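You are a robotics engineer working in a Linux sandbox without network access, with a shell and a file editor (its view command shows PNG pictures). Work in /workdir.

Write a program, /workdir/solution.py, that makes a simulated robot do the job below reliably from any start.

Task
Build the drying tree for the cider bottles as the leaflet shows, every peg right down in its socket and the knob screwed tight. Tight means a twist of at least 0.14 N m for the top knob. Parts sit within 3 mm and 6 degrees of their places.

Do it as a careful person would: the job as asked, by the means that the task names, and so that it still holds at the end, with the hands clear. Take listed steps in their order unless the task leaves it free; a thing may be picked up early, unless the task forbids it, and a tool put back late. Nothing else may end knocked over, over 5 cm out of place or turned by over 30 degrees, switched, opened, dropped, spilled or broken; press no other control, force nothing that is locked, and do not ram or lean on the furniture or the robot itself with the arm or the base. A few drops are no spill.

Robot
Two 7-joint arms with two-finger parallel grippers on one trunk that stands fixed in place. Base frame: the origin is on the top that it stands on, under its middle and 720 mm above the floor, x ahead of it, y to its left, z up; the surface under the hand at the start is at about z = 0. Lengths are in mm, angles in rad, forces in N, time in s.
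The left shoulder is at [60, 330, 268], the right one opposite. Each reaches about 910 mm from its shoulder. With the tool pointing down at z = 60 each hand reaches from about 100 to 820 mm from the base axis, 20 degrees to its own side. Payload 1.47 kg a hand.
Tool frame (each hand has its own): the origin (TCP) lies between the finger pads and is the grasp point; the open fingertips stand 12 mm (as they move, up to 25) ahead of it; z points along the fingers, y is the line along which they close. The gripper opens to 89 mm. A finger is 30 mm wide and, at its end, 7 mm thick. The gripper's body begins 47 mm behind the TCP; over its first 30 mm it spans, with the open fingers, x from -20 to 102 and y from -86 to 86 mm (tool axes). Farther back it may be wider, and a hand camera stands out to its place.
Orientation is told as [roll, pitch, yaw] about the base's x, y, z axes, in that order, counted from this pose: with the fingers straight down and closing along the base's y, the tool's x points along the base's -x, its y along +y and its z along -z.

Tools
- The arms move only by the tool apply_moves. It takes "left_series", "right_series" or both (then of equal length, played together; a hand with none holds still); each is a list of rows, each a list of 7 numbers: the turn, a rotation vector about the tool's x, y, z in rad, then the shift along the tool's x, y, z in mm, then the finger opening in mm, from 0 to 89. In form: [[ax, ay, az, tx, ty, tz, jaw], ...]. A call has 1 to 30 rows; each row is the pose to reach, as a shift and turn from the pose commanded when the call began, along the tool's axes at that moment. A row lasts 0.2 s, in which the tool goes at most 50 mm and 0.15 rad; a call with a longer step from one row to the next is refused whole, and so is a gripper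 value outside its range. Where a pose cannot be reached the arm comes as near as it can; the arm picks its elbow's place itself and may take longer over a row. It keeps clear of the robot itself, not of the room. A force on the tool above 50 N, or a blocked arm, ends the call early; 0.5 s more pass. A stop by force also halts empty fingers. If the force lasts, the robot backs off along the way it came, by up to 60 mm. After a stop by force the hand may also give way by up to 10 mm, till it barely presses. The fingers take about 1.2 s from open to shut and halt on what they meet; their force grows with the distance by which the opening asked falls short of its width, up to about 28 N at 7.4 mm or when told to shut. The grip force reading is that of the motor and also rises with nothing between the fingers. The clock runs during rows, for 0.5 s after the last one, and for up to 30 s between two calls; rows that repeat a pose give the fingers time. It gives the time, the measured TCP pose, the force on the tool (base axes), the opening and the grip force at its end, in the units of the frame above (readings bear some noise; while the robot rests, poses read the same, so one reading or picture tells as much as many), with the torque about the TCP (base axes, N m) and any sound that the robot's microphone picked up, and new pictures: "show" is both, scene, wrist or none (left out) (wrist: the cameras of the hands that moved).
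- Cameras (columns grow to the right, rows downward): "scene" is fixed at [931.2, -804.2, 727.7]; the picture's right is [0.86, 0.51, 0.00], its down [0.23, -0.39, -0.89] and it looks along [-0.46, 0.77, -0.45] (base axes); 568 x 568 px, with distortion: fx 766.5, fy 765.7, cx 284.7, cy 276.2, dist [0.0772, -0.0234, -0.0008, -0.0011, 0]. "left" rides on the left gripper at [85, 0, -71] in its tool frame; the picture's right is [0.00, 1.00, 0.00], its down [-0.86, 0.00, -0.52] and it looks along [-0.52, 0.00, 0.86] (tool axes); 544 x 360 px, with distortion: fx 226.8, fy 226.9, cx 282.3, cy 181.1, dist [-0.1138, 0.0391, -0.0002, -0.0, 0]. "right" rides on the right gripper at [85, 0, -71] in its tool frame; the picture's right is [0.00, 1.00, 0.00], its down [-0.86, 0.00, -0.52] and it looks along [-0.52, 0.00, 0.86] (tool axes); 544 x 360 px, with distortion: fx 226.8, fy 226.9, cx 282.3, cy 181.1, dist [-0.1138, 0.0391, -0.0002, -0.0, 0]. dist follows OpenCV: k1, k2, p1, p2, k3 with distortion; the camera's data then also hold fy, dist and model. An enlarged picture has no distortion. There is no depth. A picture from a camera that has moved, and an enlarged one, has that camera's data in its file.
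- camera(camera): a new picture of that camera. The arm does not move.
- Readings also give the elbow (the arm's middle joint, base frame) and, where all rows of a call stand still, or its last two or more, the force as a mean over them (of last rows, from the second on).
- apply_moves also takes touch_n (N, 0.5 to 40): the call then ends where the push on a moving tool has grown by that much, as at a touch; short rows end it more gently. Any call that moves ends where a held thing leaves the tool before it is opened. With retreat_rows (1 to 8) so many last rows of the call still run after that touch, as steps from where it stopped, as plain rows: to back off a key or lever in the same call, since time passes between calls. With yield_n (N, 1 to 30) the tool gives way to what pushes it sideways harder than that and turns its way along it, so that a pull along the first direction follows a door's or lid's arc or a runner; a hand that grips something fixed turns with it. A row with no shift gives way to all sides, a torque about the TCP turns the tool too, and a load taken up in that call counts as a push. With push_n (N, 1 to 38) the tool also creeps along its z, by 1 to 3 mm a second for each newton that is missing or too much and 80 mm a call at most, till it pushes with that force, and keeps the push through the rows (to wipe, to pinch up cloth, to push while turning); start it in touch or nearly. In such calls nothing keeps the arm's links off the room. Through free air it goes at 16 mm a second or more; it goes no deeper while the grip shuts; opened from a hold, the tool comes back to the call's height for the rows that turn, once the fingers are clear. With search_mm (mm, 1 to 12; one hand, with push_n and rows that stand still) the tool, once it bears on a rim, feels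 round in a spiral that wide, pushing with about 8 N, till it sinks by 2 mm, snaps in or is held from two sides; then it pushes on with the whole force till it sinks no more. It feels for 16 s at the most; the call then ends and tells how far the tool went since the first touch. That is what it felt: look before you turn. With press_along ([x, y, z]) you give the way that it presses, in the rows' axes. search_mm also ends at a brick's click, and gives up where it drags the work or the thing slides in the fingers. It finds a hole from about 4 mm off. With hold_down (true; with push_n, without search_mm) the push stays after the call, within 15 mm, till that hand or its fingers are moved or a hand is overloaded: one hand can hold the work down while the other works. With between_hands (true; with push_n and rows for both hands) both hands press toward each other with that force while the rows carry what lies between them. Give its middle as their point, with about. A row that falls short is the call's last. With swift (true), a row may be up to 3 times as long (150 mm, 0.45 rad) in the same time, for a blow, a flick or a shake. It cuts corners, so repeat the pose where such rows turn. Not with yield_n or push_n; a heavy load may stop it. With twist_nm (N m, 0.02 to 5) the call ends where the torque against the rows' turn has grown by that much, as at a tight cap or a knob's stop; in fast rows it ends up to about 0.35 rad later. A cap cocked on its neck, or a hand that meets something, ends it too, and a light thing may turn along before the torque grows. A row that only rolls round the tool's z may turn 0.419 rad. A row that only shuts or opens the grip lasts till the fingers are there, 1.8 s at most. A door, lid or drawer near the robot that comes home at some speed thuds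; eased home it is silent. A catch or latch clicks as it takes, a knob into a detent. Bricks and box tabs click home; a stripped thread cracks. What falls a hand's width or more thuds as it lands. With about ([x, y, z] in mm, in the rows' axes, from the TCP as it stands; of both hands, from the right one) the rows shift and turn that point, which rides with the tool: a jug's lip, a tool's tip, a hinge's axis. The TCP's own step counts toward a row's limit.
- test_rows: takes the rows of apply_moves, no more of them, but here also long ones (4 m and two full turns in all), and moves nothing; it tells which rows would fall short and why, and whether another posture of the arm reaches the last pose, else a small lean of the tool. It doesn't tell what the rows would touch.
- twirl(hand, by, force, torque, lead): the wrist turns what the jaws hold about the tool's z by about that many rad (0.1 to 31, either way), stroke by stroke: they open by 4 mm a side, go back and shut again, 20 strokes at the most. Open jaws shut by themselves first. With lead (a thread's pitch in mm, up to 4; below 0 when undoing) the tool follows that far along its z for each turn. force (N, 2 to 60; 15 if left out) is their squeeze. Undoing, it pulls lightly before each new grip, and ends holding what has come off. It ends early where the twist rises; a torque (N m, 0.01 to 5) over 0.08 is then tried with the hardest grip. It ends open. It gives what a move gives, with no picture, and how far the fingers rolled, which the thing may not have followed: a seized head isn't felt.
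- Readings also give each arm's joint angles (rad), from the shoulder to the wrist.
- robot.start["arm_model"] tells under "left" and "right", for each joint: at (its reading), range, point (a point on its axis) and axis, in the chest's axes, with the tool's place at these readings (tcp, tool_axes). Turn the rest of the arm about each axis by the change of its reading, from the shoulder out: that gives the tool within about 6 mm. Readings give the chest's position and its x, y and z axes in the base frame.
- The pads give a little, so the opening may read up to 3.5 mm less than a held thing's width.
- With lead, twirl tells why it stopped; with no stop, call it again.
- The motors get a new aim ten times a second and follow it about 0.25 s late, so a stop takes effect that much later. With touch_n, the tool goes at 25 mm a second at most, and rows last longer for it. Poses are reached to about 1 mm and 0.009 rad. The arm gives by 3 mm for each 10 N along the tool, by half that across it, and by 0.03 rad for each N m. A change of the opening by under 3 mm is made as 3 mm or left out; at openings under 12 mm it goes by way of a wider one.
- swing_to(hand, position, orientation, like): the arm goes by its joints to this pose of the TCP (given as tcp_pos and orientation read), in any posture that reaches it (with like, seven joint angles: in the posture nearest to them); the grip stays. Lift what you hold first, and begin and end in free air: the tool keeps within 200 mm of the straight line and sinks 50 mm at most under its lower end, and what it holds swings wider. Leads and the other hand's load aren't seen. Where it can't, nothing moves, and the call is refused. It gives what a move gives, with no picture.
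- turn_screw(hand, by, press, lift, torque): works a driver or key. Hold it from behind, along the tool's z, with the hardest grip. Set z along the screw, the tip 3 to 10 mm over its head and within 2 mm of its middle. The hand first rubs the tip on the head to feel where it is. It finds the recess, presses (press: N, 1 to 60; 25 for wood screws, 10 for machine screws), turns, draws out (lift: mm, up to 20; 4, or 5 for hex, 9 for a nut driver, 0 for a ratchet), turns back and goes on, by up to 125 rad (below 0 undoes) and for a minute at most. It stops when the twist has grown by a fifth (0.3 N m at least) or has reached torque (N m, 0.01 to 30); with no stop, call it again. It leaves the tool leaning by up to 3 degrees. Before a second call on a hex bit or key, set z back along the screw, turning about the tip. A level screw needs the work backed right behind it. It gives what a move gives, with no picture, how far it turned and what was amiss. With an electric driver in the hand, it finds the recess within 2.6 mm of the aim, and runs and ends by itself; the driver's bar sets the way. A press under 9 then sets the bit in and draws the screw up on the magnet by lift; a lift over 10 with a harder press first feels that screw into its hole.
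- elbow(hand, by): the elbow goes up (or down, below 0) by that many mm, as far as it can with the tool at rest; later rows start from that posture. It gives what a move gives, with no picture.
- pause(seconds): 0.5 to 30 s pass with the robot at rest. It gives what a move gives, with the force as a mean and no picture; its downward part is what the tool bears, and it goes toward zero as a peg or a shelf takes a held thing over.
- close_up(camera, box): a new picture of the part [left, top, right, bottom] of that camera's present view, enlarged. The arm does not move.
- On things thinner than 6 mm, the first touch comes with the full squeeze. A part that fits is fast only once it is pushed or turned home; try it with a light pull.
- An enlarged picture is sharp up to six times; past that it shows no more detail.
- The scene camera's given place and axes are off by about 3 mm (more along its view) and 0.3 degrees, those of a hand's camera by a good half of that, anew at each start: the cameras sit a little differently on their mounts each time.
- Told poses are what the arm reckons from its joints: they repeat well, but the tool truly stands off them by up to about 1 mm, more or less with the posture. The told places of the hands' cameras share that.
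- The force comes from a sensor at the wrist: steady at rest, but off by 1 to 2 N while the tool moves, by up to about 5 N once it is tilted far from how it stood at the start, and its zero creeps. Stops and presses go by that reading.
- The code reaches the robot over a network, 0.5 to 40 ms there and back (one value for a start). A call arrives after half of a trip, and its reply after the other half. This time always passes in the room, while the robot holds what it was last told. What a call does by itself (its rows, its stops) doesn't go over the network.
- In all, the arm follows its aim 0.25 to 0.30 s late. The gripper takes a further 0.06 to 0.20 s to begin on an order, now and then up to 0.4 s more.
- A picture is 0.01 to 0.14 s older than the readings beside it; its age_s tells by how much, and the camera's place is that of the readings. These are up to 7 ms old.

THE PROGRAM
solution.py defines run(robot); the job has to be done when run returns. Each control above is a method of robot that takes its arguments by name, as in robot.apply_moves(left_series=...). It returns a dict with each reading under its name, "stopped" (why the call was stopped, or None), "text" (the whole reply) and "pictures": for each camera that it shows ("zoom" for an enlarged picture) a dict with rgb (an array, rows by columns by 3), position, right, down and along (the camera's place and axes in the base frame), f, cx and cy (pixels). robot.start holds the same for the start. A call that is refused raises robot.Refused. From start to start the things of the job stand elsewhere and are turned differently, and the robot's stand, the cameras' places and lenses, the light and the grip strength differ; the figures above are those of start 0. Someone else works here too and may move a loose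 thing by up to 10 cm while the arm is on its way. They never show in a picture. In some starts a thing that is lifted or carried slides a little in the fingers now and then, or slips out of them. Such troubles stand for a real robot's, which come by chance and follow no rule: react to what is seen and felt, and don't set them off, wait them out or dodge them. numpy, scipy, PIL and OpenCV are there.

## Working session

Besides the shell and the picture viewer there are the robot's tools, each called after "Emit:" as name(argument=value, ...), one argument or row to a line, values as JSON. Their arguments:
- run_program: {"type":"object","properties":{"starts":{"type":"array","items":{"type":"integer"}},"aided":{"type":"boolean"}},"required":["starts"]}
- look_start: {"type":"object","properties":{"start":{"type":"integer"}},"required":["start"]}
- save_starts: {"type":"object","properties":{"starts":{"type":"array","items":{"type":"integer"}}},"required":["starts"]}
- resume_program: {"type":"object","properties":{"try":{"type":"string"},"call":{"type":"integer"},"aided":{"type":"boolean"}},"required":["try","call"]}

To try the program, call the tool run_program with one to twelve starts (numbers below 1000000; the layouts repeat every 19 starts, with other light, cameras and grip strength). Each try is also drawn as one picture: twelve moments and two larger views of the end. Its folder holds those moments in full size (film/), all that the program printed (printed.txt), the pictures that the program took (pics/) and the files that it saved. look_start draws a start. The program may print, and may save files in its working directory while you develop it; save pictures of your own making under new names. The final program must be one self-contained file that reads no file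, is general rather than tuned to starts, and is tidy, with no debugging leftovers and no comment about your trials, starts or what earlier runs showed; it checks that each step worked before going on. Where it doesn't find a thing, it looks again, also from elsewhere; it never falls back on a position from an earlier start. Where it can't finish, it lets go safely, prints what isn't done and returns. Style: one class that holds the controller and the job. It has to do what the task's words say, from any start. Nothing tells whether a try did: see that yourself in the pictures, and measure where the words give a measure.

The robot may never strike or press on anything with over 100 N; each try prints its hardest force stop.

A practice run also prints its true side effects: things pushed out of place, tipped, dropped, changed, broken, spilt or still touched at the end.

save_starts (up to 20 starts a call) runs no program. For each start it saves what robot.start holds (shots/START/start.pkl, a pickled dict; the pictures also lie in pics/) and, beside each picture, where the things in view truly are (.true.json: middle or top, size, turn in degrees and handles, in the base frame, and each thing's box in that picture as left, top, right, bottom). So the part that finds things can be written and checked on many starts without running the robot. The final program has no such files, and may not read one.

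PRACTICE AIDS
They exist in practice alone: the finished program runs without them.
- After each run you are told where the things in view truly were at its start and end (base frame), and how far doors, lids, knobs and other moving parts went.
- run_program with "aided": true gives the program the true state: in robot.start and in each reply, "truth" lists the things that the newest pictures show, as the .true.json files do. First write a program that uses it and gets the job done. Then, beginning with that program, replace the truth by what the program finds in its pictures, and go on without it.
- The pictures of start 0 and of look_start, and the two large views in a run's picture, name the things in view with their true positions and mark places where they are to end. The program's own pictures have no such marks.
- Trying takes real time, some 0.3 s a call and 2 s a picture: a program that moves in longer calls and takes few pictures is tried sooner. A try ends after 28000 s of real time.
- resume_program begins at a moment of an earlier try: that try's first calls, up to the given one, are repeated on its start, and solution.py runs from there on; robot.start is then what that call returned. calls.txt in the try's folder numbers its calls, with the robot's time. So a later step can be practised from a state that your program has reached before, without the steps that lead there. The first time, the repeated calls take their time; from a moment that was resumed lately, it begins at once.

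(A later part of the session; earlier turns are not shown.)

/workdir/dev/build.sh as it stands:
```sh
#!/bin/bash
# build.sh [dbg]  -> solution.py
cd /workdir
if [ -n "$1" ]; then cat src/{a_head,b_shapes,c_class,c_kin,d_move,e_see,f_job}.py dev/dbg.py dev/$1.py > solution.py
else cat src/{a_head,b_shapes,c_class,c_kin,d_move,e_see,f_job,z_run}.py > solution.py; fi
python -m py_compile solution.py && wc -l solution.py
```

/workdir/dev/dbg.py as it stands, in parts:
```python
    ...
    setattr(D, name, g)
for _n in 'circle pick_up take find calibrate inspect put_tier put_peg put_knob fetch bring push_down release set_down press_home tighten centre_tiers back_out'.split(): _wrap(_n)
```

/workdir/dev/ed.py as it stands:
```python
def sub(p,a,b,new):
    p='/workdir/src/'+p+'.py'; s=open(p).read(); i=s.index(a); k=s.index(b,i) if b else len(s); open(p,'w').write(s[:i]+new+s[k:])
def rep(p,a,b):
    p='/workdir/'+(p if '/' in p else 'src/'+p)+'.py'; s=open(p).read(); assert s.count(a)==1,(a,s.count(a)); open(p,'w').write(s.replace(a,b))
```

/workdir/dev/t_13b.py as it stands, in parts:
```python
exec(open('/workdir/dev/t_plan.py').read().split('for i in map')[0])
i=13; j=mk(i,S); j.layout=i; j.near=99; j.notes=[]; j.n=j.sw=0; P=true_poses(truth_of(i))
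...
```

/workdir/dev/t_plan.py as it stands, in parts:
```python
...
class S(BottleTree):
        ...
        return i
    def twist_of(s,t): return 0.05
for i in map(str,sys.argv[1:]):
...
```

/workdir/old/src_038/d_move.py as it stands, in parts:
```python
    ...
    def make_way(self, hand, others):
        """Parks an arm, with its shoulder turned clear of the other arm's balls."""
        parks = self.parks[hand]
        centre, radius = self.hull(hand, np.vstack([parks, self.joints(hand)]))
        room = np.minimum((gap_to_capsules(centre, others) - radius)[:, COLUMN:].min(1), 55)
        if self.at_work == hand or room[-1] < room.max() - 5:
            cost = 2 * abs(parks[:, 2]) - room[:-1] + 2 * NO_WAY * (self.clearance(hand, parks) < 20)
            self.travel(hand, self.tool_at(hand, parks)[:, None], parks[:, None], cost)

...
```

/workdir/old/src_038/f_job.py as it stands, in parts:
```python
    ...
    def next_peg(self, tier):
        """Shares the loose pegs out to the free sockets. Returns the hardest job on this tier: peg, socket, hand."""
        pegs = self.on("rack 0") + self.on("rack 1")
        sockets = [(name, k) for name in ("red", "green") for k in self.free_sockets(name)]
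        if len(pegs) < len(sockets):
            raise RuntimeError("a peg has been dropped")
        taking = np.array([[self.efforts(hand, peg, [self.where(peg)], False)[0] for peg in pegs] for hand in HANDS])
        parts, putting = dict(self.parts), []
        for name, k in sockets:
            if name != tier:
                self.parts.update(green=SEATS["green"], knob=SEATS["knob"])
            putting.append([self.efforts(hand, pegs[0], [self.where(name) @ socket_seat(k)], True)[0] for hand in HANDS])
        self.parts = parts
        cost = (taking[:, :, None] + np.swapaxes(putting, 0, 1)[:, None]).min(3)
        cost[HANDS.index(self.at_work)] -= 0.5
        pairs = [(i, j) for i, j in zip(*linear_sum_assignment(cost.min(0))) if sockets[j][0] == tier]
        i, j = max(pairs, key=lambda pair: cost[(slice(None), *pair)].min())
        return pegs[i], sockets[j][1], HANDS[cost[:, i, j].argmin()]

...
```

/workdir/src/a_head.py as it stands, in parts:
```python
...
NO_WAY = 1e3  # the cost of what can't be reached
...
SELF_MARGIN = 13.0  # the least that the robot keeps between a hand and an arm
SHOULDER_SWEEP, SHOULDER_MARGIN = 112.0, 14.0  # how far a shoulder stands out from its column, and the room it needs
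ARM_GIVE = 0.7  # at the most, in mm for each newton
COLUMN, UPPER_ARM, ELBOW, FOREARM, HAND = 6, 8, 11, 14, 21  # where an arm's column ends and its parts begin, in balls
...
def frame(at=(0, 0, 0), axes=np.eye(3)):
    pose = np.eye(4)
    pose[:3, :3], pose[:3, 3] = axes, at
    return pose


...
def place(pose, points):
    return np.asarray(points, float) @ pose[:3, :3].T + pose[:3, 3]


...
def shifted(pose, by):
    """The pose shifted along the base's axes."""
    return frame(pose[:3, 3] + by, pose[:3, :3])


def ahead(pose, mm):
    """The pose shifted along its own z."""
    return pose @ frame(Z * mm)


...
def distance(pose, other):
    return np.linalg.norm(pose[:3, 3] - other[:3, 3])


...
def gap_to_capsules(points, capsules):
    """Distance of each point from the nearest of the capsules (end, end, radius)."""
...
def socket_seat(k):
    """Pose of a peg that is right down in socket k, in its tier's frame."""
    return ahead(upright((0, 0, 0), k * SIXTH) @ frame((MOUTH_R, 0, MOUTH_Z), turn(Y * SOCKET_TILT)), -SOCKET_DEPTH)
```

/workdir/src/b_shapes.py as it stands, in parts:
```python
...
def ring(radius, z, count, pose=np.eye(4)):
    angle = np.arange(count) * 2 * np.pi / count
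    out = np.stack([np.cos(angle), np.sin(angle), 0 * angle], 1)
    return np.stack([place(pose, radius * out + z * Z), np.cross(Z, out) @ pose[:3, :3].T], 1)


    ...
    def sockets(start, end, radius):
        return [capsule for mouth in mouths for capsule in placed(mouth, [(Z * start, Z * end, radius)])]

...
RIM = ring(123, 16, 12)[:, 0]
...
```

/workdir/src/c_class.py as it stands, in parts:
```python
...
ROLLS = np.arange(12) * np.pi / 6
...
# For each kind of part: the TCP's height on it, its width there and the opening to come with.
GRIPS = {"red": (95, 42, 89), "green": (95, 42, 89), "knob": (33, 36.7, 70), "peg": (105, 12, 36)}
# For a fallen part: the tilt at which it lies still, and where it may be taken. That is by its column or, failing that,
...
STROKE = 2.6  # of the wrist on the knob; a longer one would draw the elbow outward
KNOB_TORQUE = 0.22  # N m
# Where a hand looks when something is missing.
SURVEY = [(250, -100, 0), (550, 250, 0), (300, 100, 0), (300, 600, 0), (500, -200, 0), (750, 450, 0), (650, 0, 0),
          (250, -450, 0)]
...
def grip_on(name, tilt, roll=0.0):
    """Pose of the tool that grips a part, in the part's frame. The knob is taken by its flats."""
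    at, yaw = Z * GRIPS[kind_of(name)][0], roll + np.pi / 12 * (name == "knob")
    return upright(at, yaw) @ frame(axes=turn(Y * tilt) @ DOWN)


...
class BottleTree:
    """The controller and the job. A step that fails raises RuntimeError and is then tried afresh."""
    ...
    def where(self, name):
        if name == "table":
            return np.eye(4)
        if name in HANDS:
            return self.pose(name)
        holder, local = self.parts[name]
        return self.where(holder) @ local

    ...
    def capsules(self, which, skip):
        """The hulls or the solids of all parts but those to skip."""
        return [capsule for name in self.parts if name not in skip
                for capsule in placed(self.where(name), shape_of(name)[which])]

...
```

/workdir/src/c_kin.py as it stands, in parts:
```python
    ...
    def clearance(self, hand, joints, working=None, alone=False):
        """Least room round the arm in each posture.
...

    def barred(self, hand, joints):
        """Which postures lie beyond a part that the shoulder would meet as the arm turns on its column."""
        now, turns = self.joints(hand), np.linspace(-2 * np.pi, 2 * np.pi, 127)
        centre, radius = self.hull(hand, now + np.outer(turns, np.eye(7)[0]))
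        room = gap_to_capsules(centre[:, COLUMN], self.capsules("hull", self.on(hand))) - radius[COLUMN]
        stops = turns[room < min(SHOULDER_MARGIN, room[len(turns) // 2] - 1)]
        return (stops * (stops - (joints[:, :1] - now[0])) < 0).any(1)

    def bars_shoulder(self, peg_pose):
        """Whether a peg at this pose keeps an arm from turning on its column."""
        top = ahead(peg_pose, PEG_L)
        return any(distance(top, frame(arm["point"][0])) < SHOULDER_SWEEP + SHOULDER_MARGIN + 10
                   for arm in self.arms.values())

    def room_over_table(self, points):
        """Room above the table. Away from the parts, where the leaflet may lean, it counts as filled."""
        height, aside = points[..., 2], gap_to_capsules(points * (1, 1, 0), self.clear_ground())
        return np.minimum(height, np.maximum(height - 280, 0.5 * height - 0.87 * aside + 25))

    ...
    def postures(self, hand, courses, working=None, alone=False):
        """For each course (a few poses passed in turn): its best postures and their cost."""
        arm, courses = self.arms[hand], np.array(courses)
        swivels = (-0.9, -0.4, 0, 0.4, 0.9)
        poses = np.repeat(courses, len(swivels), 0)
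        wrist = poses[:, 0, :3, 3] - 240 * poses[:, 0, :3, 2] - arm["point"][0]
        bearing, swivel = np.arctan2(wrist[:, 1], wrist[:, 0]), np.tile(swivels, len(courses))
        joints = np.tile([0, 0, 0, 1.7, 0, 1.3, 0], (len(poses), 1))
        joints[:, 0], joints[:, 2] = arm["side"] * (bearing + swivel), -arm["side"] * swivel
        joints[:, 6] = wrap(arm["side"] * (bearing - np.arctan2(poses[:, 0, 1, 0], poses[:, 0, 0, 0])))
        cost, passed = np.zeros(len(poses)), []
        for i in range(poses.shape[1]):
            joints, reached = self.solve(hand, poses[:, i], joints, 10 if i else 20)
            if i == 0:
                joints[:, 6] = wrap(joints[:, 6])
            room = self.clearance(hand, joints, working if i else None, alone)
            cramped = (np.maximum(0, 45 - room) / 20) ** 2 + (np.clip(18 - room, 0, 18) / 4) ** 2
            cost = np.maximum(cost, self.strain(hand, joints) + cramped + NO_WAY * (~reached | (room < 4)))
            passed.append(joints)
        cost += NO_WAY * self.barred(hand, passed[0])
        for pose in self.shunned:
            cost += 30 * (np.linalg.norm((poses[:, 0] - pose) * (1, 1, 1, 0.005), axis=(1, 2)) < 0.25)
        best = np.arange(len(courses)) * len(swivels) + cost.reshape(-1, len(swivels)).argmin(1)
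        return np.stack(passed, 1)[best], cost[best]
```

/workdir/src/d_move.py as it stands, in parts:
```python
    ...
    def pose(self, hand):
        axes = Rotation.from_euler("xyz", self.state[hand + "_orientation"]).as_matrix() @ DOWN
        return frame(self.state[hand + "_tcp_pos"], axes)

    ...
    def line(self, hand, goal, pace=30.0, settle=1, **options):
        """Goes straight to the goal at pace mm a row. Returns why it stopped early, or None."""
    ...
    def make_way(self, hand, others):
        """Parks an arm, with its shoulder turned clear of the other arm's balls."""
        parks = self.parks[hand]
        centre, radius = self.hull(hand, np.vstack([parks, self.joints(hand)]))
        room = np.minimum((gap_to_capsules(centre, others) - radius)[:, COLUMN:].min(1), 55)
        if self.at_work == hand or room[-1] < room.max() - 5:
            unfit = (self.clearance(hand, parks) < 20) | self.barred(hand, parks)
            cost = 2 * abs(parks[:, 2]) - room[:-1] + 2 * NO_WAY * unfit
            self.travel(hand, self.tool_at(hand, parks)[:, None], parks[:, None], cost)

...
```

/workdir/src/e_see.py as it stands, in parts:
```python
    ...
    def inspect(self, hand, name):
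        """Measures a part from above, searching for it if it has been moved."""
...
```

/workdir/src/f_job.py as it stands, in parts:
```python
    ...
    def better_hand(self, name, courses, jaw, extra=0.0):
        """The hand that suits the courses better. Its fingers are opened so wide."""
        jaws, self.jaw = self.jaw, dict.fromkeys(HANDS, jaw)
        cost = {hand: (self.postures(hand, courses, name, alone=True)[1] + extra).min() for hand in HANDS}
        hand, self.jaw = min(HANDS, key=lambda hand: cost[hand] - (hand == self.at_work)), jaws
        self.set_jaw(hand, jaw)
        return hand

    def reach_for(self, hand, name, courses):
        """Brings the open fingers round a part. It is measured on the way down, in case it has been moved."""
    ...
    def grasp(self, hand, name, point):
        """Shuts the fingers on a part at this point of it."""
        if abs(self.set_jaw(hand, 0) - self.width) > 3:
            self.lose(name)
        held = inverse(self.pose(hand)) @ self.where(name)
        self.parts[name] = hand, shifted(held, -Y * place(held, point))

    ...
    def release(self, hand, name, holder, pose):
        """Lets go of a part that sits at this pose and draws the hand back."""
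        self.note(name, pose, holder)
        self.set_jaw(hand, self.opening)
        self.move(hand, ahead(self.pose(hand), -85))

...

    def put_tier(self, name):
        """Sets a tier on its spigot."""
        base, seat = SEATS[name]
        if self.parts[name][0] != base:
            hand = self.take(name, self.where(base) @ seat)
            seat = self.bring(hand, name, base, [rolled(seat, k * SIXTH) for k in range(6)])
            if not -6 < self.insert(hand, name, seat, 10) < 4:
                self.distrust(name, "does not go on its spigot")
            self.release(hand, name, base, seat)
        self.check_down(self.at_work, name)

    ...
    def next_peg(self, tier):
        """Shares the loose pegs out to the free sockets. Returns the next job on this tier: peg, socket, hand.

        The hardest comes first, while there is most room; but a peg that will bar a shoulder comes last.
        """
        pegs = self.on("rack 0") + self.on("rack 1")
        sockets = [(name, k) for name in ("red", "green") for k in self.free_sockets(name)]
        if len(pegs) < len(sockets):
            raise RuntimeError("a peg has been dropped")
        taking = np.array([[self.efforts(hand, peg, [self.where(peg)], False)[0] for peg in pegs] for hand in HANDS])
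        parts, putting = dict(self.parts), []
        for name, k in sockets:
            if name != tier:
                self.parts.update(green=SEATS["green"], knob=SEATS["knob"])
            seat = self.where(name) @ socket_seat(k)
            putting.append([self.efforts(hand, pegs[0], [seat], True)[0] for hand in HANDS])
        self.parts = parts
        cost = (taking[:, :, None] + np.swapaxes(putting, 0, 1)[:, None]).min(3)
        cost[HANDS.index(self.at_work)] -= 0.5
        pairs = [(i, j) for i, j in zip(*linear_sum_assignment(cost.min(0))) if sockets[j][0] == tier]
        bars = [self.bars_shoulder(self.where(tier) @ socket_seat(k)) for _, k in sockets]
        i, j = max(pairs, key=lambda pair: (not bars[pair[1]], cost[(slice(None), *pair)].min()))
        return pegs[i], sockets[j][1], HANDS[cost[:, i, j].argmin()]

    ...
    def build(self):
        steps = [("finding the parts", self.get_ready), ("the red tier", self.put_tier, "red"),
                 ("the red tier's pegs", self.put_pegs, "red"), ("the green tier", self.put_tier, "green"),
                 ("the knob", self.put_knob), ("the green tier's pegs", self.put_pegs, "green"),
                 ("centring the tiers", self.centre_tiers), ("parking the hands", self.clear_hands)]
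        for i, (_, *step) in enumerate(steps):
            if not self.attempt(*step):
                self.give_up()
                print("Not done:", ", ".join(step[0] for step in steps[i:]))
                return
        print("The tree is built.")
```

```bash
cd /workdir; for f in $(grep -l -E 'the dish is not where|measure dish False' runs/0[23]*/log.txt); do echo $f $(grep -m1 -E 'measure dish False' $f | awk '{print $1}') put_red_at $(grep -m1 'put_tier red' $f | awk '{print $1}'); done; grep -h 'measure dish True' runs/0[23]*/log.txt | python -c "
import sys,re,numpy as np
for l in sys.stdin:
    m=re.search(r'moved \[(.*?)\]',l); v=np.array(m[1].split(),float)
    if np.linalg.norm(v)>12: print(l.split()[0],end=' ')
"; echo
cat > /tmp/e5.py <<'EOF'
exec(open('dev/ed.py').read())
rep('a_head','''SHOULDER_SWEEP, SHOULDER_MARGIN = 112.0, 14.0  # how far a shoulder stands out from its column, and the room it needs
''','''TREE_ROOM = 243.0  # from an arm's column to the tree's axis, for the shoulder to swing past the pegs
''')
sub('c_kin','''    def barred(''','''    def room_over_table''','')
rep('c_kin','''        cost += NO_WAY * self.barred(hand, passed[0])
''','')
rep('d_move','''            unfit = (self.clearance(hand, parks) < 20) | self.barred(hand, parks)
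            cost = 2 * abs(parks[:, 2]) - room[:-1] + 2 * NO_WAY * unfit
''','''            cost = 2 * abs(parks[:, 2]) - room[:-1] + 2 * NO_WAY * (self.clearance(hand, parks) < 20)
''')
rep('f_job','''        """Shares the loose pegs out to the free sockets. Returns the next job on this tier: peg, socket, hand.

        The hardest comes first, while there is most room; but a peg that will bar a shoulder comes last.
        """
''','''        """Shares the loose pegs out to the free sockets. Returns the hardest job on this tier: peg, socket, hand."""
''')
rep('f_job','''        bars = [self.bars_shoulder(self.where(tier) @ socket_seat(k)) for _, k in sockets]
        i, j = max(pairs, key=lambda pair: (not bars[pair[1]], cost[(slice(None), *pair)].min()))
''','''        i, j = max(pairs, key=lambda pair: cost[(slice(None), *pair)].min())
''')
rep('c_class','''GRIPS = {"red": (95, 42, 89),''','''GRIPS = {"dish": (48, 42, 70), "red": (95, 42, 89),''')
rep('c_class','''KNOB_TORQUE = 0.22  # N m
''','''KNOB_TORQUE = 0.22  # N m
DISH_SHIFT = 42.0  # the most that the dish is slid from its place
''')
rep('f_job','''    def put_tier(self, name):''','''    def make_room(self):
        """Slides the dish out a little, by its hub, if the tree on it would stand in a shoulder's way."""
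        def lack(pose):
            return TREE_ROOM - min(distance(pose, frame(arm["point"][0] * (1, 1, 0))) for arm in self.arms.values())

        dish, others = self.where("dish"), self.capsules("hull", ["dish"])
        if lack(dish) < 8:
            return
        goals = [shifted(dish, shift) for shift in ring(min(lack(dish), DISH_SHIFT), 0, 24)[:, 0]]
        goal = min([dish] + [goal for goal in goals if gap_to_capsules(place(goal, RIM), others).min() > 15], key=lack)
        courses = [[pose @ grip_on("dish", 0.0, roll) for pose in (ahead(dish, 85), dish, goal)] for roll in ROLLS]
        hand = self.better_hand("dish", courses, GRIPS["dish"][2])
        self.reach_for(hand, "dish", courses)
        self.grasp(hand, "dish", Z * GRIPS["dish"][0])
        self.line(hand, shifted(self.pose(hand), (goal - dish)[:3, 3]), pace=5)
        self.release(hand, "dish", "table", self.where("dish"))
        self.inspect(hand, "dish")

    def put_tier(self, name):''')
rep('f_job','''        steps = [("finding the parts", self.get_ready), ("the red tier", self.put_tier, "red"),
                 ("the red tier's pegs", self.put_pegs, "red"), ("the green tier", self.put_tier, "green"),
                 ("the knob", self.put_knob), ("the green tier's pegs", self.put_pegs, "green"),
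                 ("centring the tiers", self.centre_tiers), ("parking the hands", self.clear_hands)]
''','''        steps = [("finding the parts", self.get_ready), ("making room for the tree", self.make_room),
                 ("the red tier", self.put_tier, "red"), ("the red tier's pegs", self.put_pegs, "red"),
                 ("the green tier", self.put_tier, "green"), ("the knob", self.put_knob),
                 ("the green tier's pegs", self.put_pegs, "green"), ("centring the tiers", self.centre_tiers),
                 ("parking the hands", self.clear_hands)]
''')
rep('dev/dbg',"'circle pick_up take","'make_room circle pick_up take")
rep('dev/t_plan','''    def twist_of''','''    def reach_for(s,h,n,c):
        if n=='dish': s.w=42; s.notes.append(h[0].upper()+'dish')
        BottleTree.reach_for(s,h,n,c)
    def twist_of''')
EOF
python /tmp/e5.py; dev/build.sh; awk 'length>120{print FILENAME": "FNR": "length}' src/*.py; export OMP_NUM_THREADS=1; (python dev/t_plan.py 13 13,30 13,10 > tmp/p1.txt 2>&1 &); python dev/t_plan.py 13,15 13,45 13,20 > tmp/p2.txt 2>&1; sleep 15; grep -v ^travel tmp/p1.txt tmp/p2.txt | cut -c1-300 | uniq | head -30
```

```text
runs/030_start136/log.txt 21 put_red_at 112
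runs/030_start144/log.txt 24 put_red_at 54
runs/030_start149/log.txt 17 put_red_at
runs/033_start152/log.txt 20 put_red_at 49
runs/034_start154/log.txt 26 put_red_at 56
runs/039_start176/log.txt 20 put_red_at 50

1661 solution.py
tmp/p1.txt:The tree is built.
tmp/p1.txt:13 70s 403 97 leaf 25 sh 25 Rdish Rred L6/-0.6 p-0.8 R5 L11 L8 L9 L1 Lgreen Lknob R2/-0.3 p-0.3 L7 R4 L10 p0.3 L3 L0
tmp/p1.txt:The tree is built.
tmp/p1.txt:13,30 68s 399 93 leaf 23 sh 38 Rdish Rred R4/-0.6 p-0.6 L7/-0.3 p-0.3 L10 L6 L3 L0 Lgreen Lknob L8/-0.6 p-0.6 L9 L11 R5 L2 L1
tmp/p1.txt:The tree is built.
tmp/p1.txt:13,10 66s 397 91 leaf 30 sh 41 Rdish Rred R4/-0.6 p-0.6 L7 R2 L10 L6 L0 Lgreen Lknob L9/-0.3 p-0.3 R5 L8 L11 L3 L1
tmp/p2.txt:The tree is built.
tmp/p2.txt:13,15 71s 404 98 leaf 25 sh 45 Rdish Rred R4/-0.6 p-0.6 L11 L7 R2 L1 L10 Lgreen Lknob L8/-0.3 p-0.3 L6 L9 R5 L3 L0
tmp/p2.txt:The tree is built.
tmp/p2.txt:13,45 68s 403 97 leaf 25 sh 31 Rdish Rred L6/-0.3 p-0.6 R2/-0.3 p-0.3 L8 L7 L9 L10 Lgreen Lknob R5/-0.3 p-0.3 L1 L11 R4 L3 L0
tmp/p2.txt:The tree is built.
tmp/p2.txt:13,20 66s 397 91 leaf 25 sh 48 Rdish Rred R4/-0.6 p-0.6 L6/-0.3 L8/-0.3 p-0.3 L7 L11 L3 Lgreen Lknob L9/-0.3 p-0.6 L0 R5 L10 L1 L2
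```

```bash
cd /workdir; dev/build.sh full; export OMP_NUM_THREADS=1; (python dev/t_plan.py 0 1 2 3 4 5 6 7 8 9 10 11 12 14 15 16 17 18 0,20,-50,25 0,40,-55,30 0,0,-30,15 > tmp/p3.txt 2>&1 &)
```

```text
1769 solution.py
```

Emit:
run_program(
  starts=[203,222,241],
  aided=true,
)

```text
start 203: the program ran to its end; ended at 827 s after 445 calls; force stops 0; side effects: none; picture: runs/040_start203/film.png
truly, at the start (base frame, mm): drip dish middle [258.0, 290.0, 35.0], turned -90.0 degrees; red tier middle [464.0, 33.0, 68.0], turned 18.0 degrees; green tier middle [483.0, 465.0, 63.0], turned 91.0 degrees; bottle peg middle [258.0, -56.0, 66.0], turned 106.0 degrees; bottle peg middle [244.0, -6.0, 66.0], turned 106.0 degrees; bottle peg middle [230.0, 44.0, 66.0], turned 106.0 degrees; bottle peg middle [208.0, -70.0, 66.0], turned 106.0 degrees; bottle peg middle [194.0, -20.0, 66.0], turned 106.0 degrees; bottle peg middle [180.0, 30.0, 66.0], turned 106.0 degrees; bottle peg middle [249.0, 483.0, 66.0], turned 86.0 degrees; bottle peg middle [253.0, 535.0, 66.0], turned 86.0 degrees; bottle peg middle [256.0, 587.0, 66.0], turned 86.0 degrees; bottle peg middle [197.0, 486.0, 66.0], turned 86.0 degrees; bottle peg middle [201.0, 538.0, 66.0], turned 86.0 degrees; bottle peg middle [204.0, 590.0, 66.0], turned 86.0 degrees; top knob middle [465.0, 569.0, 18.0], turned 101.0 degrees
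truly, at the end (base frame, mm): drip dish middle [280.0, 278.0, 35.0], turned -85.0 degrees; red tier middle [280.0, 278.0, 118.0], turned 31.0 degrees; green tier middle [279.0, 278.0, 228.0], turned 60.0 degrees; bottle peg middle [336.0, 247.0, 121.0], turned 152.0 degrees; bottle peg middle [345.0, 279.0, 235.0], turned 125.0 degrees; bottle peg middle [224.0, 245.0, 121.0], turned 67.0 degrees; bottle peg middle [335.0, 312.0, 121.0], turned -149.0 degrees; bottle peg middle [213.0, 280.0, 235.0], turned -43.0 degrees; bottle peg middle [246.0, 221.0, 235.0], turned 75.0 degrees; bottle peg middle [223.0, 309.0, 121.0], turned 153.0 degrees; bottle peg middle [246.0, 334.0, 236.0], turned 8.0 degrees; bottle peg middle [312.0, 222.0, 236.0], turned 4.0 degrees; bottle peg middle [312.0, 334.0, 236.0], turned 27.0 degrees; bottle peg middle [281.0, 214.0, 121.0], turned 1.0 degrees; bottle peg middle [279.0, 343.0, 121.0], turned 91.0 degrees; top knob middle [279.0, 278.0, 298.0], turned -151.0 degrees
Setback: the right hand did not get through (out of reach)
Setback: the green is not where it was
The tree is built.
calls 445 t 827.1 cpu 84

start 222: the program ran to its end; ended at 823 s after 436 calls; force stops 0; side effects: none; picture: runs/040_start222/film.png
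truly, at the start (base frame, mm): drip dish middle [258.0, 290.0, 35.0], turned -90.0 degrees; red tier middle [464.0, 33.0, 68.0], turned 18.0 degrees; green tier middle [483.0, 465.0, 63.0], turned 91.0 degrees; bottle peg middle [258.0, -56.0, 66.0], turned 106.0 degrees; bottle peg middle [244.0, -6.0, 66.0], turned 106.0 degrees; bottle peg middle [230.0, 44.0, 66.0], turned 106.0 degrees; bottle peg middle [208.0, -70.0, 66.0], turned 106.0 degrees; bottle peg middle [194.0, -20.0, 66.0], turned 106.0 degrees; bottle peg middle [180.0, 30.0, 66.0], turned 106.0 degrees; bottle peg middle [249.0, 483.0, 66.0], turned 86.0 degrees; bottle peg middle [253.0, 535.0, 66.0], turned 86.0 degrees; bottle peg middle [256.0, 587.0, 66.0], turned 86.0 degrees; bottle peg middle [197.0, 486.0, 66.0], turned 86.0 degrees; bottle peg middle [201.0, 538.0, 66.0], turned 86.0 degrees; bottle peg middle [204.0, 590.0, 66.0], turned 86.0 degrees; top knob middle [465.0, 569.0, 18.0], turned 101.0 degrees
truly, at the end (base frame, mm): drip dish middle [287.0, 283.0, 35.0], turned -90.0 degrees; red tier middle [287.0, 283.0, 118.0], turned 31.0 degrees; green tier middle [287.0, 283.0, 228.0], turned 61.0 degrees; bottle peg middle [319.0, 341.0, 235.0], turned 179.0 degrees; bottle peg middle [254.0, 226.0, 235.0], turned 90.0 degrees; bottle peg middle [231.0, 314.0, 121.0], turned 7.0 degrees; bottle peg middle [320.0, 226.0, 235.0], turned 156.0 degrees; bottle peg middle [221.0, 282.0, 235.0], turned 43.0 degrees; bottle peg middle [232.0, 250.0, 121.0], turned 67.0 degrees; bottle peg middle [343.0, 251.0, 121.0], turned 6.0 degrees; bottle peg middle [286.0, 348.0, 121.0], turned 91.0 degrees; bottle peg middle [254.0, 338.0, 236.0], turned 57.0 degrees; bottle peg middle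 [288.0, 218.0, 121.0], turned -25.0 degrees; bottle peg middle [351.0, 284.0, 236.0], turned 36.0 degrees; bottle peg middle [343.0, 316.0, 121.0], turned 32.0 degrees; top knob middle [287.0, 283.0, 298.0], turned -180.0 degrees
The tree is built.
calls 436 t 823.5 cpu 82

start 241: the program ran to its end; ended at 891 s after 479 calls; force stops 0; side effects: none; picture: runs/040_start241/film.png
truly, at the start (base frame, mm): drip dish middle [257.0, 291.0, 35.0], turned -90.0 degrees; red tier middle [464.0, 33.0, 68.0], turned 18.0 degrees; green tier middle [483.0, 465.0, 63.0], turned 91.0 degrees; bottle peg middle [258.0, -56.0, 66.0], turned 106.0 degrees; bottle peg middle [244.0, -6.0, 66.0], turned 106.0 degrees; bottle peg middle [230.0, 44.0, 66.0], turned 106.0 degrees; bottle peg middle [208.0, -70.0, 66.0], turned 106.0 degrees; bottle peg middle [194.0, -20.0, 66.0], turned 106.0 degrees; bottle peg middle [180.0, 31.0, 66.0], turned 106.0 degrees; bottle peg middle [249.0, 483.0, 66.0], turned 86.0 degrees; bottle peg middle [252.0, 535.0, 66.0], turned 86.0 degrees; bottle peg middle [256.0, 587.0, 66.0], turned 86.0 degrees; bottle peg middle [197.0, 486.0, 66.0], turned 86.0 degrees; bottle peg middle [201.0, 538.0, 66.0], turned 86.0 degrees; bottle peg middle [204.0, 590.0, 66.0], turned 86.0 degrees; top knob middle [464.0, 570.0, 18.0], turned 101.0 degrees
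truly, at the end (base frame, mm): drip dish middle [287.0, 283.0, 35.0], turned -89.0 degrees; red tier middle [287.0, 283.0, 118.0], turned 31.0 degrees; green tier middle [287.0, 283.0, 228.0], turned 61.0 degrees; bottle peg middle [254.0, 341.0, 235.0], turned -180.0 degrees; bottle peg middle [256.0, 226.0, 235.0], turned 68.0 degrees; bottle peg middle [231.0, 315.0, 121.0], turned -10.0 degrees; bottle peg middle [319.0, 341.0, 235.0], turned -149.0 degrees; bottle peg middle [221.0, 282.0, 235.0], turned 43.0 degrees; bottle peg middle [232.0, 250.0, 121.0], turned 67.0 degrees; bottle peg middle [352.0, 284.0, 236.0], turned 36.0 degrees; bottle peg middle [288.0, 219.0, 121.0], turned 0.0 degrees; bottle peg middle [320.0, 228.0, 236.0], turned 5.0 degrees; bottle peg middle [286.0, 348.0, 121.0], turned 56.0 degrees; bottle peg middle [344.0, 252.0, 121.0], turned 36.0 degrees; bottle peg middle [342.0, 317.0, 121.0], turned 30.0 degrees; top knob middle [287.0, 283.0, 298.0], turned -180.0 degrees
Setback: the red is not where it was
Setback: the peg 7 is not right down in its socket
Setback: the peg 7 is not right down in its socket
The tree is built.
calls 479 t 890.7 cpu 95
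```

```bash
cd /workdir; for s in 203 222 241; do echo $s leant $(grep -c -E 'leant|blocked' runs/040_start$s/log.txt); done; sed -n '/make_room/,/put_tier red/p' runs/040_start222/log.txt | cut -c1-200; echo; grep -n -E 'FAIL|leant|REFUSED' runs/040_start203/log.txt runs/040_start241/log.txt | cut -c1-220 | head -30; grep -v ^travel tmp/p3.txt | grep -v 'is built' | cut -c1-220
```

```text
203 leant 8
222 leant 0
241 leant 0
39 t=55.7 make_room
  40 57.5 apply r  [256.8, 240.9, 230.1] [0.005, 0.002, -1.569] F [0.2, 0.1, 0.3] w 69.9 0.0 
  41 58.4 apply r  [256.8, 240.9, 230.1] [0.005, 0.002, -1.569] F [0.1, -0.2, 0.1] w 69.9 0.0 
  42 59.5 swing r  [257.4, 290.7, 132.8] [-0.005, -0.004, -1.58] F [-0.1, -0.2, 0.2] w 69.9 0.1  [ 1.26  0.72  0.01  1.28  0.    1.14 -0.3 ]
  travel right cost 0.0 posture off 0.01
  43 60.5 apply r  [256.8, 290.3, 134.0] [0.0, 0.007, -1.578] F [0.0, -0.3, 0.1] w 69.9 0.0 
  44 measure dish True share 0.97 [257.36 291.     0.34] yaw -0.6 moved [ 0.47  0.24 -0.02] err [-0.55  0.97  0.33] yaw -0.6 tilt 0.2/0
  45 61.7 apply r  [257.3, 290.7, 93.3] [-0.005, 0.0, -1.586] F [0.0, 0.0, 0.2] w 69.9 0.0 
  46 measure dish True share 0.96 [257.47 290.63  -0.09] yaw -0.6 moved [ 0.11 -0.37 -0.42] err [-0.43  0.6  -0.09] yaw -0.6 tilt 0.2/0
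  47 62.6 apply r  [258.7, 290.5, 88.1] [-0.004, 0.0, -1.588] F [0.0, -0.1, 0.4] w 69.9 0.1 
  48 65.1 apply r {'touch_n': 6} [257.9, 291.0, 47.6] [-0.004, 0.002, -1.578] F [0.0, 0.1, 0.1] w 69.9 0.1 
  49 67.4 apply r  [257.7, 291.0, 47.7] [-0.004, 0.002, -1.579] F [-0.8, 0.5, 0.4] w 42.0 28.1 
  50 70.0 apply r  [287.5, 282.7, 45.2] [-0.012, 0.002, -1.565] F [-10.9, 0.7, 0.0] w 42.0 27.4 
50 t=70.0 release right dish table
  51 72.0 apply r  [287.4, 282.7, 45.2] [-0.012, 0.002, -1.565] F [-0.1, -0.2, 0.1] w 69.6 0.1 
  52 73.3 apply r  [297.6, 280.3, 133.1] [0.002, 0.005, -1.574] F [0.0, -0.1, -0.1] w 69.6 0.0 
  53 74.3 apply r  [289.4, 282.3, 129.9] [-0.014, 0.0, -1.567] F [-0.3, 0.0, 0.2] w 69.6 0.0 
53 t=74.3 inspect right dish
  54 75.5 swing r  [286.9, 232.3, 227.7] [-0.002, 0.0, -1.565] F [-0.1, 0.0, 0.3] w 69.6 0.0  [ 1.15  0.48  0.05  1.4  -0.02  1.26 -0.38]
  travel right cost 0.0 posture off 0.05
  55 measure dish True share 0.95 [287.29 282.87   1.67] yaw 0.2 moved [0.31 0.55 4.26] err [ 0.39 -0.16  1.67] yaw 0.2 tilt 0.2/0
  56 measure dish True share 0.93 [287.61 282.97   1.22] yaw 0.4 moved [ 0.32  0.1  -0.45] err [ 0.72 -0.09  1.22] yaw 0.4 tilt 0.2/0
56 t=75.5 put_tier red

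runs/040_start203/log.txt:117:88 REFUSED swing_to it found no way there; nothing moved
runs/040_start203/log.txt:119:90 REFUSED swing_to it found no way there; nothing moved
runs/040_start203/log.txt:129:97 FAIL in bring: the right hand did not get through (out of reach)
runs/040_start203/log.txt:130:97 FAIL in put_peg: the right hand did not get through (out of reach)
runs/040_start203/log.txt:454:  312 643.2 swing l  [237.7, 486.2, 260.8] [-0.129, 0.019, -1.359] F [-0.2, 0.4, 0.1] w 36.5 0.1 ['the left upper arm leant on something, up to 22 N'] [-1.49 -0.96  0.59  2.54  0.36  1.54  0
runs/040_start203/log.txt:455:  313 644.5 swing l  [199.1, 484.6, 196.0] [0.003, -0.002, -1.63] F [-0.8, -0.1, 0.5] w 36.5 0.1 ['the left upper arm leant on something, up to 26 N'] [-1.47 -1.14  0.51  2.85  0.47  1.4   0
runs/040_start203/log.txt:457:  314 645.5 apply l  [198.4, 485.5, 195.7] [0.002, -0.002, -1.63] F [-1.2, -0.2, 0.4] w 36.5 0.1 ['the left upper arm leant on something, up to 15 N'] [-1.47 -1.14  0.51  2.85  0.47  1.4   0
runs/040_start203/log.txt:460:  316 646.9 apply l  [197.9, 485.0, 155.9] [-0.002, 0.007, -1.629] F [-0.7, 0.0, 0.5] w 36.5 0.0 ['the left upper arm leant on something, up to 13 N'] [-1.42 -1.12  0.58  2.95  0.53  1.28  0
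runs/040_start203/log.txt:463:  318 647.9 apply l  [199.0, 484.1, 150.3] [-0.004, 0.007, -1.63] F [-0.7, -0.1, 0.3] w 36.5 0.1 ['the left upper arm leant on something, up to 5 N'] [-1.41 -1.11  0.59  2.96  0.55  1.26  0.
runs/040_start203/log.txt:464:  319 650.3 apply l {'touch_n': 6} [199.0, 484.1, 110.9] [0.003, 0.0, -1.629] F [-0.9, -0.2, 0.9] w 36.5 0.1 ['the left upper arm leant on something, up to 4 N'] [-1.39 -1.03  0.67  3.04  0.
runs/040_start203/log.txt:466:  321 653.4 apply l  [198.6, 484.9, 146.0] [0.003, 0.0, -1.629] F [-1.3, -0.1, 0.2] w 11.9 27.7 ['the left upper arm leant on something, up to 8 N'] [-1.43 -1.1   0.6   2.97  0.56  1.25  0.1
runs/040_start203/log.txt:467:  322 655.0 apply l  [198.1, 484.4, 250.9] [0.003, 0.0, -1.629] F [-0.5, 0.0, -0.1] w 11.9 27.8 ['the left upper arm leant on something, up to 6 N'] [-1.5  -1.13  0.43  2.7   0.39  1.54  0.1
runs/040_start203/log.txt:644:437 FAIL in centre_tiers: the green is not where it was
runs/040_start241/log.txt:77:60 FAIL in fetch: the red is not where it was
runs/040_start241/log.txt:78:60 FAIL in take: the red is not where it was
runs/040_start241/log.txt:79:60 FAIL in put_tier: the red is not where it was
runs/040_start241/log.txt:165:115 FAIL in press_home: the peg 7 is not right down in its socket
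runs/040_start241/log.txt:185:127 FAIL in press_home: the peg 7 is not right down in its socket
0 68s 388 92 leaf 23 sh 59 Rred R6/-0.6 p-0.6 L11/-0.3 p-0.3 L8 L1 L2 L3 Lgreen Lknob L7/-0.6 p-0.6 L9 R4 L10 L5 L0
1 72s 421 114 leaf 31 sh 99 Lred L0 p-0.3 R4 L11 L9 L6 L2 Lgreen Lknob/0.3 Rknob R3 L1 R5 L10 L7 L8
2 57s 396 100 leaf 39 sh 99 Lred L9 R4 L2 L7 L3 L1 Lgreen Lknob L10/-0.3 p-0.3 R5 L11 L0 L8 L6
3 67s 392 96 leaf 53 sh 99 Lred R4 L7 R1 [12] L10 L9 L0 Lgreen Lknob R3/0.3 p0.3 L11 R5 L8 R2 L6
4 66s 394 98 leaf 64 sh 99 Lred R5/0.3 p0.3 L11 R1 L7 L4 L10 Lgreen Lknob L2/0.3 p0.3 L8 L0 R3 L9 L6
5 71s 402 95 leaf 65 sh 99 Lred L10/0.3 p0.3 R3 L0 L8 L6 L7 Lgreen Lknob/0.3 Lknob R4 L1 R5 L9 L11 L2
6 66s 389 93 leaf 65 sh 99 Lred L9 R5 L6 L2 L11 L0 Lgreen Lknob R3 L8 R4 L10 L1 L7
7 62s 386 90 leaf 26 sh 99 Lred L7 R5 L9 L2 L10 L8 Lgreen Lknob L1/-0.3 p-0.3 R4 L11 L3 L0 L6
8 71s 396 100 leaf 63 sh 99 Lred L2 L9 R4 L6 L1 L0 Lgreen Lknob R3 L10 R5 L8 L7 L11
9 67s 404 97 leaf 73 sh 99 Lred R3 L10 L7 L0 L2 L8 Lgreen Lknob/0.3 Lknob R4 R5 L11 L1 L9 L6
10 72s 406 99 leaf 51 sh 99 Lred L10/0.3 p0.3 R2 L6 R5 L7 L0 Lgreen Lknob/0.3 Lknob L9/0.3 L1 R3 L11 R4 L8
11 68s 393 97 leaf 79 sh 99 Lred R4 L10 L7 L0 L9 L6 Lgreen Lknob L3/-0.3 p-0.3 R5 L1 L11 L2 L8
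12 69s 394 98 leaf 51 sh 99 Lred R3 L0 L9 L6 R5 L1 Lgreen Lknob L10/0.3 p0.3 R4 L7 L2 L11 L8
14 76s 414 107 leaf 56 sh 99 Lred R0 L11 R4 L6 R3 L10 Lgreen Lknob/0.3 Lknob L2/-0.3 p0.3 L9 R1 L8 R5 L7
15 74s 397 90 leaf 81 sh 99 Lred L6 R5 L10 L9 L1 L8 Lgreen Lknob/0.3 Lknob L2/-0.3 p-0.3 R4 L7 L11 L0 L3
16 69s 397 101 leaf 45 sh 99 Lred R2 L10 R1 L6 L9 L8 Lgreen Lknob R5 R3 L11 R4 L7 L0
17 71s 397 101 leaf 43 sh 99 Lred L1/0.3 R4 L10 L7 L2 L6 Lgreen Lknob L9/0.3 L11 R5 L0 L3 L8
18 59s 396 100 leaf 52 sh 99 Lred L10/0.3 p0.3 L0/0.3 L6 L3 L8 L1 Lgreen Lknob R4 L7/0.3 p0.3 R5 L2 L11 L9
0,20,-50,25 69s 403 97 leaf 14 sh 34 Rdish Rred R6/-0.6 p0.6 R7/-0.6 p-0.6 L8 L1 L11 L0 Lgreen Lknob R4/-0.3 p-0.3 L9 L3 L10 R5 L2
0,40,-55,30 66s 397 91 leaf 23 sh 31 Rdish Rred L6/-0.8 [14] p-0.8 L9 R5 L8 L0 L11 Lgreen Lknob R2/-0.3 p-0.6 L7/-0.3 p-0.3 L10 L3 L4 L1
0,0,-30,15 68s 397 91 leaf 22 sh 47 Rdish Rred R6/-0.8 [11] p-0.8 L11/-0.3 p-0.3 L7 L2 L10 L9 Lgreen Lknob L8/-0.6 p-0.6 R5 L1 L3 L4 L0
```

```bash
cd /workdir; sed -n '418,500p' runs/040_start203/log.txt | grep -E 'measure green|swing l|put_peg|fetch|sits' | sed -E 's/F \[[^]]*\] w [0-9. ]+//; s/the left upper arm leant on something/LEANT/' | cut -c1-200; sed -n '310,316p' runs/040_start203/calls.txt | cut -c1-150; echo; sed -n '146,205p' runs/040_start241/log.txt | cut -c1-210
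```

```text
  295 611.2 swing l  [299.8, 571.0, 420.1] [0.002, -0.002, -2.356] [-2.7   0.69  2.4   1.86 -0.46  1.81  0.5 ]
  300 measure green True share 0.78 [284.3  282.81 165.1 ] yaw -65.2 moved [-1.59  1.47 -0.19] err [-0.74 -0.24 -0.4 ] yaw -0.2 tilt 0.1/0
  302 measure green True share 0.84 [284.32 282.77 165.22] yaw -65.2 moved [ 0.02 -0.04  0.12] err [-0.73 -0.31 -0.28] yaw -0.2 tilt 0.1/0
  307 measure green True share 0.87 [284.55 282.44 165.24] yaw -65.3 moved [ 0.23 -0.33  0.02] err [-0.53 -0.58 -0.26] yaw -0.3 tilt 0.1/0
  307 sits True share 0.68 err [ 1.52 -1.65  1.38] yaw  tilt 35.1/37
307 t=629.6 put_peg green
307 t=629.6 fetch peg 4 left 0.0
  311 640.6 swing l  [229.1, 645.6, 516.7] [0.236, -0.072, -2.161] [-2.46  0.72  2.17  1.28 -0.44  2.15  0.53]
  312 643.2 swing l  [237.7, 486.2, 260.8] [-0.129, 0.019, -1.359] ['LEANT, up to 22 N'] [-1.49 -0.96  0.59  2.54  0.36  1.54  0.62]
  313 644.5 swing l  [199.1, 484.6, 196.0] [0.003, -0.002, -1.63] ['LEANT, up to 26 N'] [-1.47 -1.14  0.51  2.85  0.47  1.4   0.19]
  323 657.5 swing l  [348.2, 373.0, 329.1] [0.335, -0.524, -2.798] [-0.43 -0.22  0.01  2.01  0.31  1.89  0.03]
  325 measure green True share 0.88 [280.43 276.9  165.47] yaw -47.5 moved [-4.12 -5.54  0.23] err [ 0.37 -1.16 -0.03] yaw 0.5 tilt 0.1/0
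  327 measure green True share 0.87 [280.46 276.82 165.3 ] yaw -47.5 moved [ 0.03 -0.09 -0.17] err [ 0.31 -1.5  -0.2 ] yaw 0.5 tilt 0.3/0
  332 measure green True share 0.86 [280.81 276.91 165.64] yaw -48.0 moved [0.35 0.1  0.34] err [ 0.63 -1.27  0.14] yaw -0.0 tilt 0.2/0
  332 sits True share 0.82 err [ 1.46 -2.24  1.09] yaw  tilt 34.8/35
332 t=670.4 put_peg green
332 t=670.4 fetch peg 3 left -0.3
  334 675.7 swing l  [254.0, 533.6, 195.3] [0.002, -0.298, -1.63] [-0.9  -0.41 -0.04  2.51  0.15  1.29  0.52]
310 643.2 s swing_to
311 644.5 s swing_to
312 645.5 s apply_moves
313 645.5 s close_up
314 646.9 s apply_moves
315 646.9 s close_up
316 647.9 s apply_moves

  104 142.5 apply r  [208.2, 325.3, 244.5] [-0.012, 0.014, 2.63] F [0.0, -0.1, -0.1] w 35.6 0.1 
104 t=142.5 press_home peg 7 red
  105 144.5 apply l  [300.8, 570.6, 420.1] [0.002, 0.001, -2.356] F [0.0, 0.1, 0.1] w 36.1 0.2 
  106 148.2 swing r  [299.5, -570.3, 420.1] [0.0, -0.003, 2.356] F [0.1, 0.2, 0.0] w 35.6 0.1  [-0.76 -0.41 -0.02  1.89 -0.01  1.67  0.01]
  travel right cost -55.0 posture off 0.03
  107 150.1 swing l  [202.9, 354.6, 207.3] [0.567, -0.4, -2.927] F [-0.2, 0.6, 0.0] w 36.1 0.1  [-0.32 -0.74 -0.37  2.74  0.17  1.65 -0.23]
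  travel left cost 6.2 posture off 0.0
  108 measure red True share 0.85 [288.49 283.11  49.97] yaw 30.8 moved [ 1.44 -0.67  0.34] err [ 1.5  -0.09 -0.53] yaw -0.2 tilt 0.2/0
  109 151.8 apply l  [190.4, 315.0, 152.8] [0.567, -0.401, -2.938] F [-0.1, 0.2, 0.3] w 36.1 0.0 
109 t=151.8 push_down left 28
  110 156.0 apply l {'touch_n': 28} [205.9, 308.5, 132.4] [0.565, -0.379, -2.927] F [-3.7, 2.0, 5.9] w 36.1 0.1 ['stopped in row 19 (left hand): TOUCH'] [-0.26 -0.73 -0.31  2.97  0.26  1.36 -0.24]
  short 1.5
  111 157.2 apply l  [189.9, 315.5, 155.7] [0.564, -0.391, -2.934] F [0.0, 0.0, 0.0] w 36.1 0.1 
  112 158.1 apply l  [190.8, 314.9, 153.6] [0.569, -0.398, -2.937] F [-0.2, 0.3, 0.3] w 36.1 0.0 
112 t=158.1 push_down left 38
  113 162.5 apply l {'touch_n': 38} [205.9, 309.4, 133.1] [0.567, -0.362, -2.92] F [-2.8, 1.8, 5.0] w 36.1 0.0 ['stopped in row 20 (left hand): TOUCH'] [-0.27 -0.76 -0.32  2.98  0.26  1.36 -0.24]
  short 3.1
  114 163.7 apply l  [191.0, 317.3, 156.9] [0.567, -0.366, -2.923] F [0.2, 0.2, 0.1] w 36.1 0.1 
  115 165.0 apply l  [203.4, 355.4, 207.4] [0.571, -0.403, -2.923] F [-0.2, 0.3, -0.1] w 36.1 0.0 
115 FAIL in press_home: the peg 7 is not right down in its socket
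115 t=165.0 back_out
  116 165.9 apply l  [203.4, 355.4, 207.6] [0.566, -0.396, -2.93] F [-0.1, 0.2, 0.1] w 36.1 0.2 
116 t=165.9 press_home peg 7 red
  117 167.2 apply l  [203.4, 355.5, 207.6] [0.566, -0.396, -2.93] F [-0.1, 0.2, 0.1] w 36.1 0.1 
  118 168.3 swing l  [203.6, 355.8, 247.6] [0.562, -0.394, -2.93] F [0.3, 0.3, 0.2] w 36.1 0.1  [-0.31 -0.77 -0.35  2.64  0.19  1.76 -0.19]
  119 169.4 swing l  [197.6, 364.1, 199.9] [0.784, -0.626, -2.608] F [0.2, -0.1, 0.5] w 36.1 0.0  [-0.63 -0.55 -0.42  2.75  0.32  1.7  -0.2 ]
  travel left cost 7.0 posture off 0.0
  120 measure red True share 0.86 [288.91 283.36  49.94] yaw 30.8 moved [ 0.43  0.25 -0.03] err [ 1.85  0.19 -0.56] yaw -0.2 tilt 0.2/0
  121 171.1 apply l  [197.0, 307.5, 160.0] [0.782, -0.627, -2.611] F [0.1, 0.4, 0.5] w 36.1 0.0 
121 t=171.1 push_down left 28
  122 175.2 apply l {'touch_n': 28} [212.1, 303.0, 140.4] [0.784, -0.604, -2.602] F [-2.0, 1.4, 4.4] w 36.1 0.2 ['stopped in row 18 (left hand): TOUCH'] [-0.55 -0.59 -0.33  2.99  0.46  1.45 -0.21]
  short 4.3
  123 176.3 apply l  [197.0, 310.5, 164.8] [0.785, -0.607, -2.606] F [0.3, 0.4, 0.4] w 36.1 0.0 
  124 177.2 apply l  [197.4, 307.8, 159.8] [0.782, -0.626, -2.615] F [0.3, 0.5, 0.4] w 36.1 0.0 
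124 t=177.2 push_down left 38
  125 181.4 apply l {'touch_n': 38} [212.5, 305.5, 141.6] [0.775, -0.592, -2.583] F [-2.9, 1.8, 4.7] w 36.1 0.1 ['stopped in row 18 (left hand): TOUCH'] [-0.56 -0.61 -0.34  2.99  0.46  1.45 -0.2 ]
  short 8.2
  126 182.5 apply l  [197.2, 313.5, 165.8] [0.777, -0.599, -2.588] F [0.5, 0.2, 0.3] w 36.1 0.0 
  127 183.8 apply l  [197.8, 364.7, 199.7] [0.789, -0.628, -2.616] F [0.2, 0.3, 0.3] w 36.1 0.1 
127 FAIL in press_home: the peg 7 is not right down in its socket
127 t=183.8 back_out
  128 184.8 apply l  [197.0, 363.7, 199.6] [0.778, -0.63, -2.611] F [0.2, 0.3, 0.4] w 36.1 0.1 
128 t=184.8 press_home peg 7 red
  129 186.0 apply r  [300.0, -570.2, 419.9] [0.002, -0.005, 2.356] F [0.2, -0.1, -0.2] w 35.6 0.1 
  130 190.2 swing l  [300.6, 570.1, 470.4] [0.004, 0.002, -2.36] F [0.2, 0.3, 0.2] w 36.1 0.0  [-2.87  0.52  2.48  1.67 -0.32  1.88  0.36]
  131 191.2 swing l  [300.1, 570.8, 419.6] [0.002, 0.0, -2.356] F [0.5, 0.3, 0.2] w 36.1 0.2  [-2.81  0.64  2.44  1.87 -0.4   1.77  0.44]
  travel left cost -35.7 posture off 0.22
  132 195.4 swing r  [194.8, 320.3, 262.7] [-0.3, -0.243, 2.262] F [0.3, 0.3, -0.7] w 35.6 0.1  [ 1.67  0.39 -0.37  1.59  0.19  0.81  2.17]
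  133 196.3 swing r  [194.5, 320.6, 212.6] [-0.3, -0.245, 2.262] F [0.4, 0.9, -0.7] w 35.6 0.0  [ 1.7   0.44 -0.38  1.67  0.24  0.68  2.13]
  travel right cost 11.0 posture off 0.0
  134 measure red True share 0.85 [286.34 283.45  50.08] yaw 28.0 moved [-2.57  0.09  0.14] err [-0.54  0.53 -0.42] yaw -0.0 tilt 0.1/0
  135 198.1 apply r  [201.8, 350.5, 149.0] [-0.3, -0.242, 2.218] F [0.0, 0.3, -0.9] w 35.6 0.0 
135 t=198.1 push_down right 28
  136 203.6 apply r {'touch_n': 28} [214.2, 344.8, 126.3] [-0.316, -0.249, 2.225] F [-10.3, 4.6, 16.5] w 35.6 0.1 
  short -3.0
  137 204.8 apply r  [210.1, 346.5, 133.6] [-0.298, -0.244, 2.213] F [0.3, 0.4, -1.0] w 35.6 0.0 
  138 205.7 apply r  [198.9, 353.7, 151.9] [-0.316, -0.25, 2.227] F [0.3, 0.5, -0.6] w 35.6 0.1 
  139 207.0 apply r  [195.1, 319.5, 212.3] [-0.304, -0.246, 2.26] F [0.4, 0.4, -0.7] w 35.6 0.2 
139 t=207.0 put_peg red
139 t=207.0 fetch peg 4 left 0.0
```

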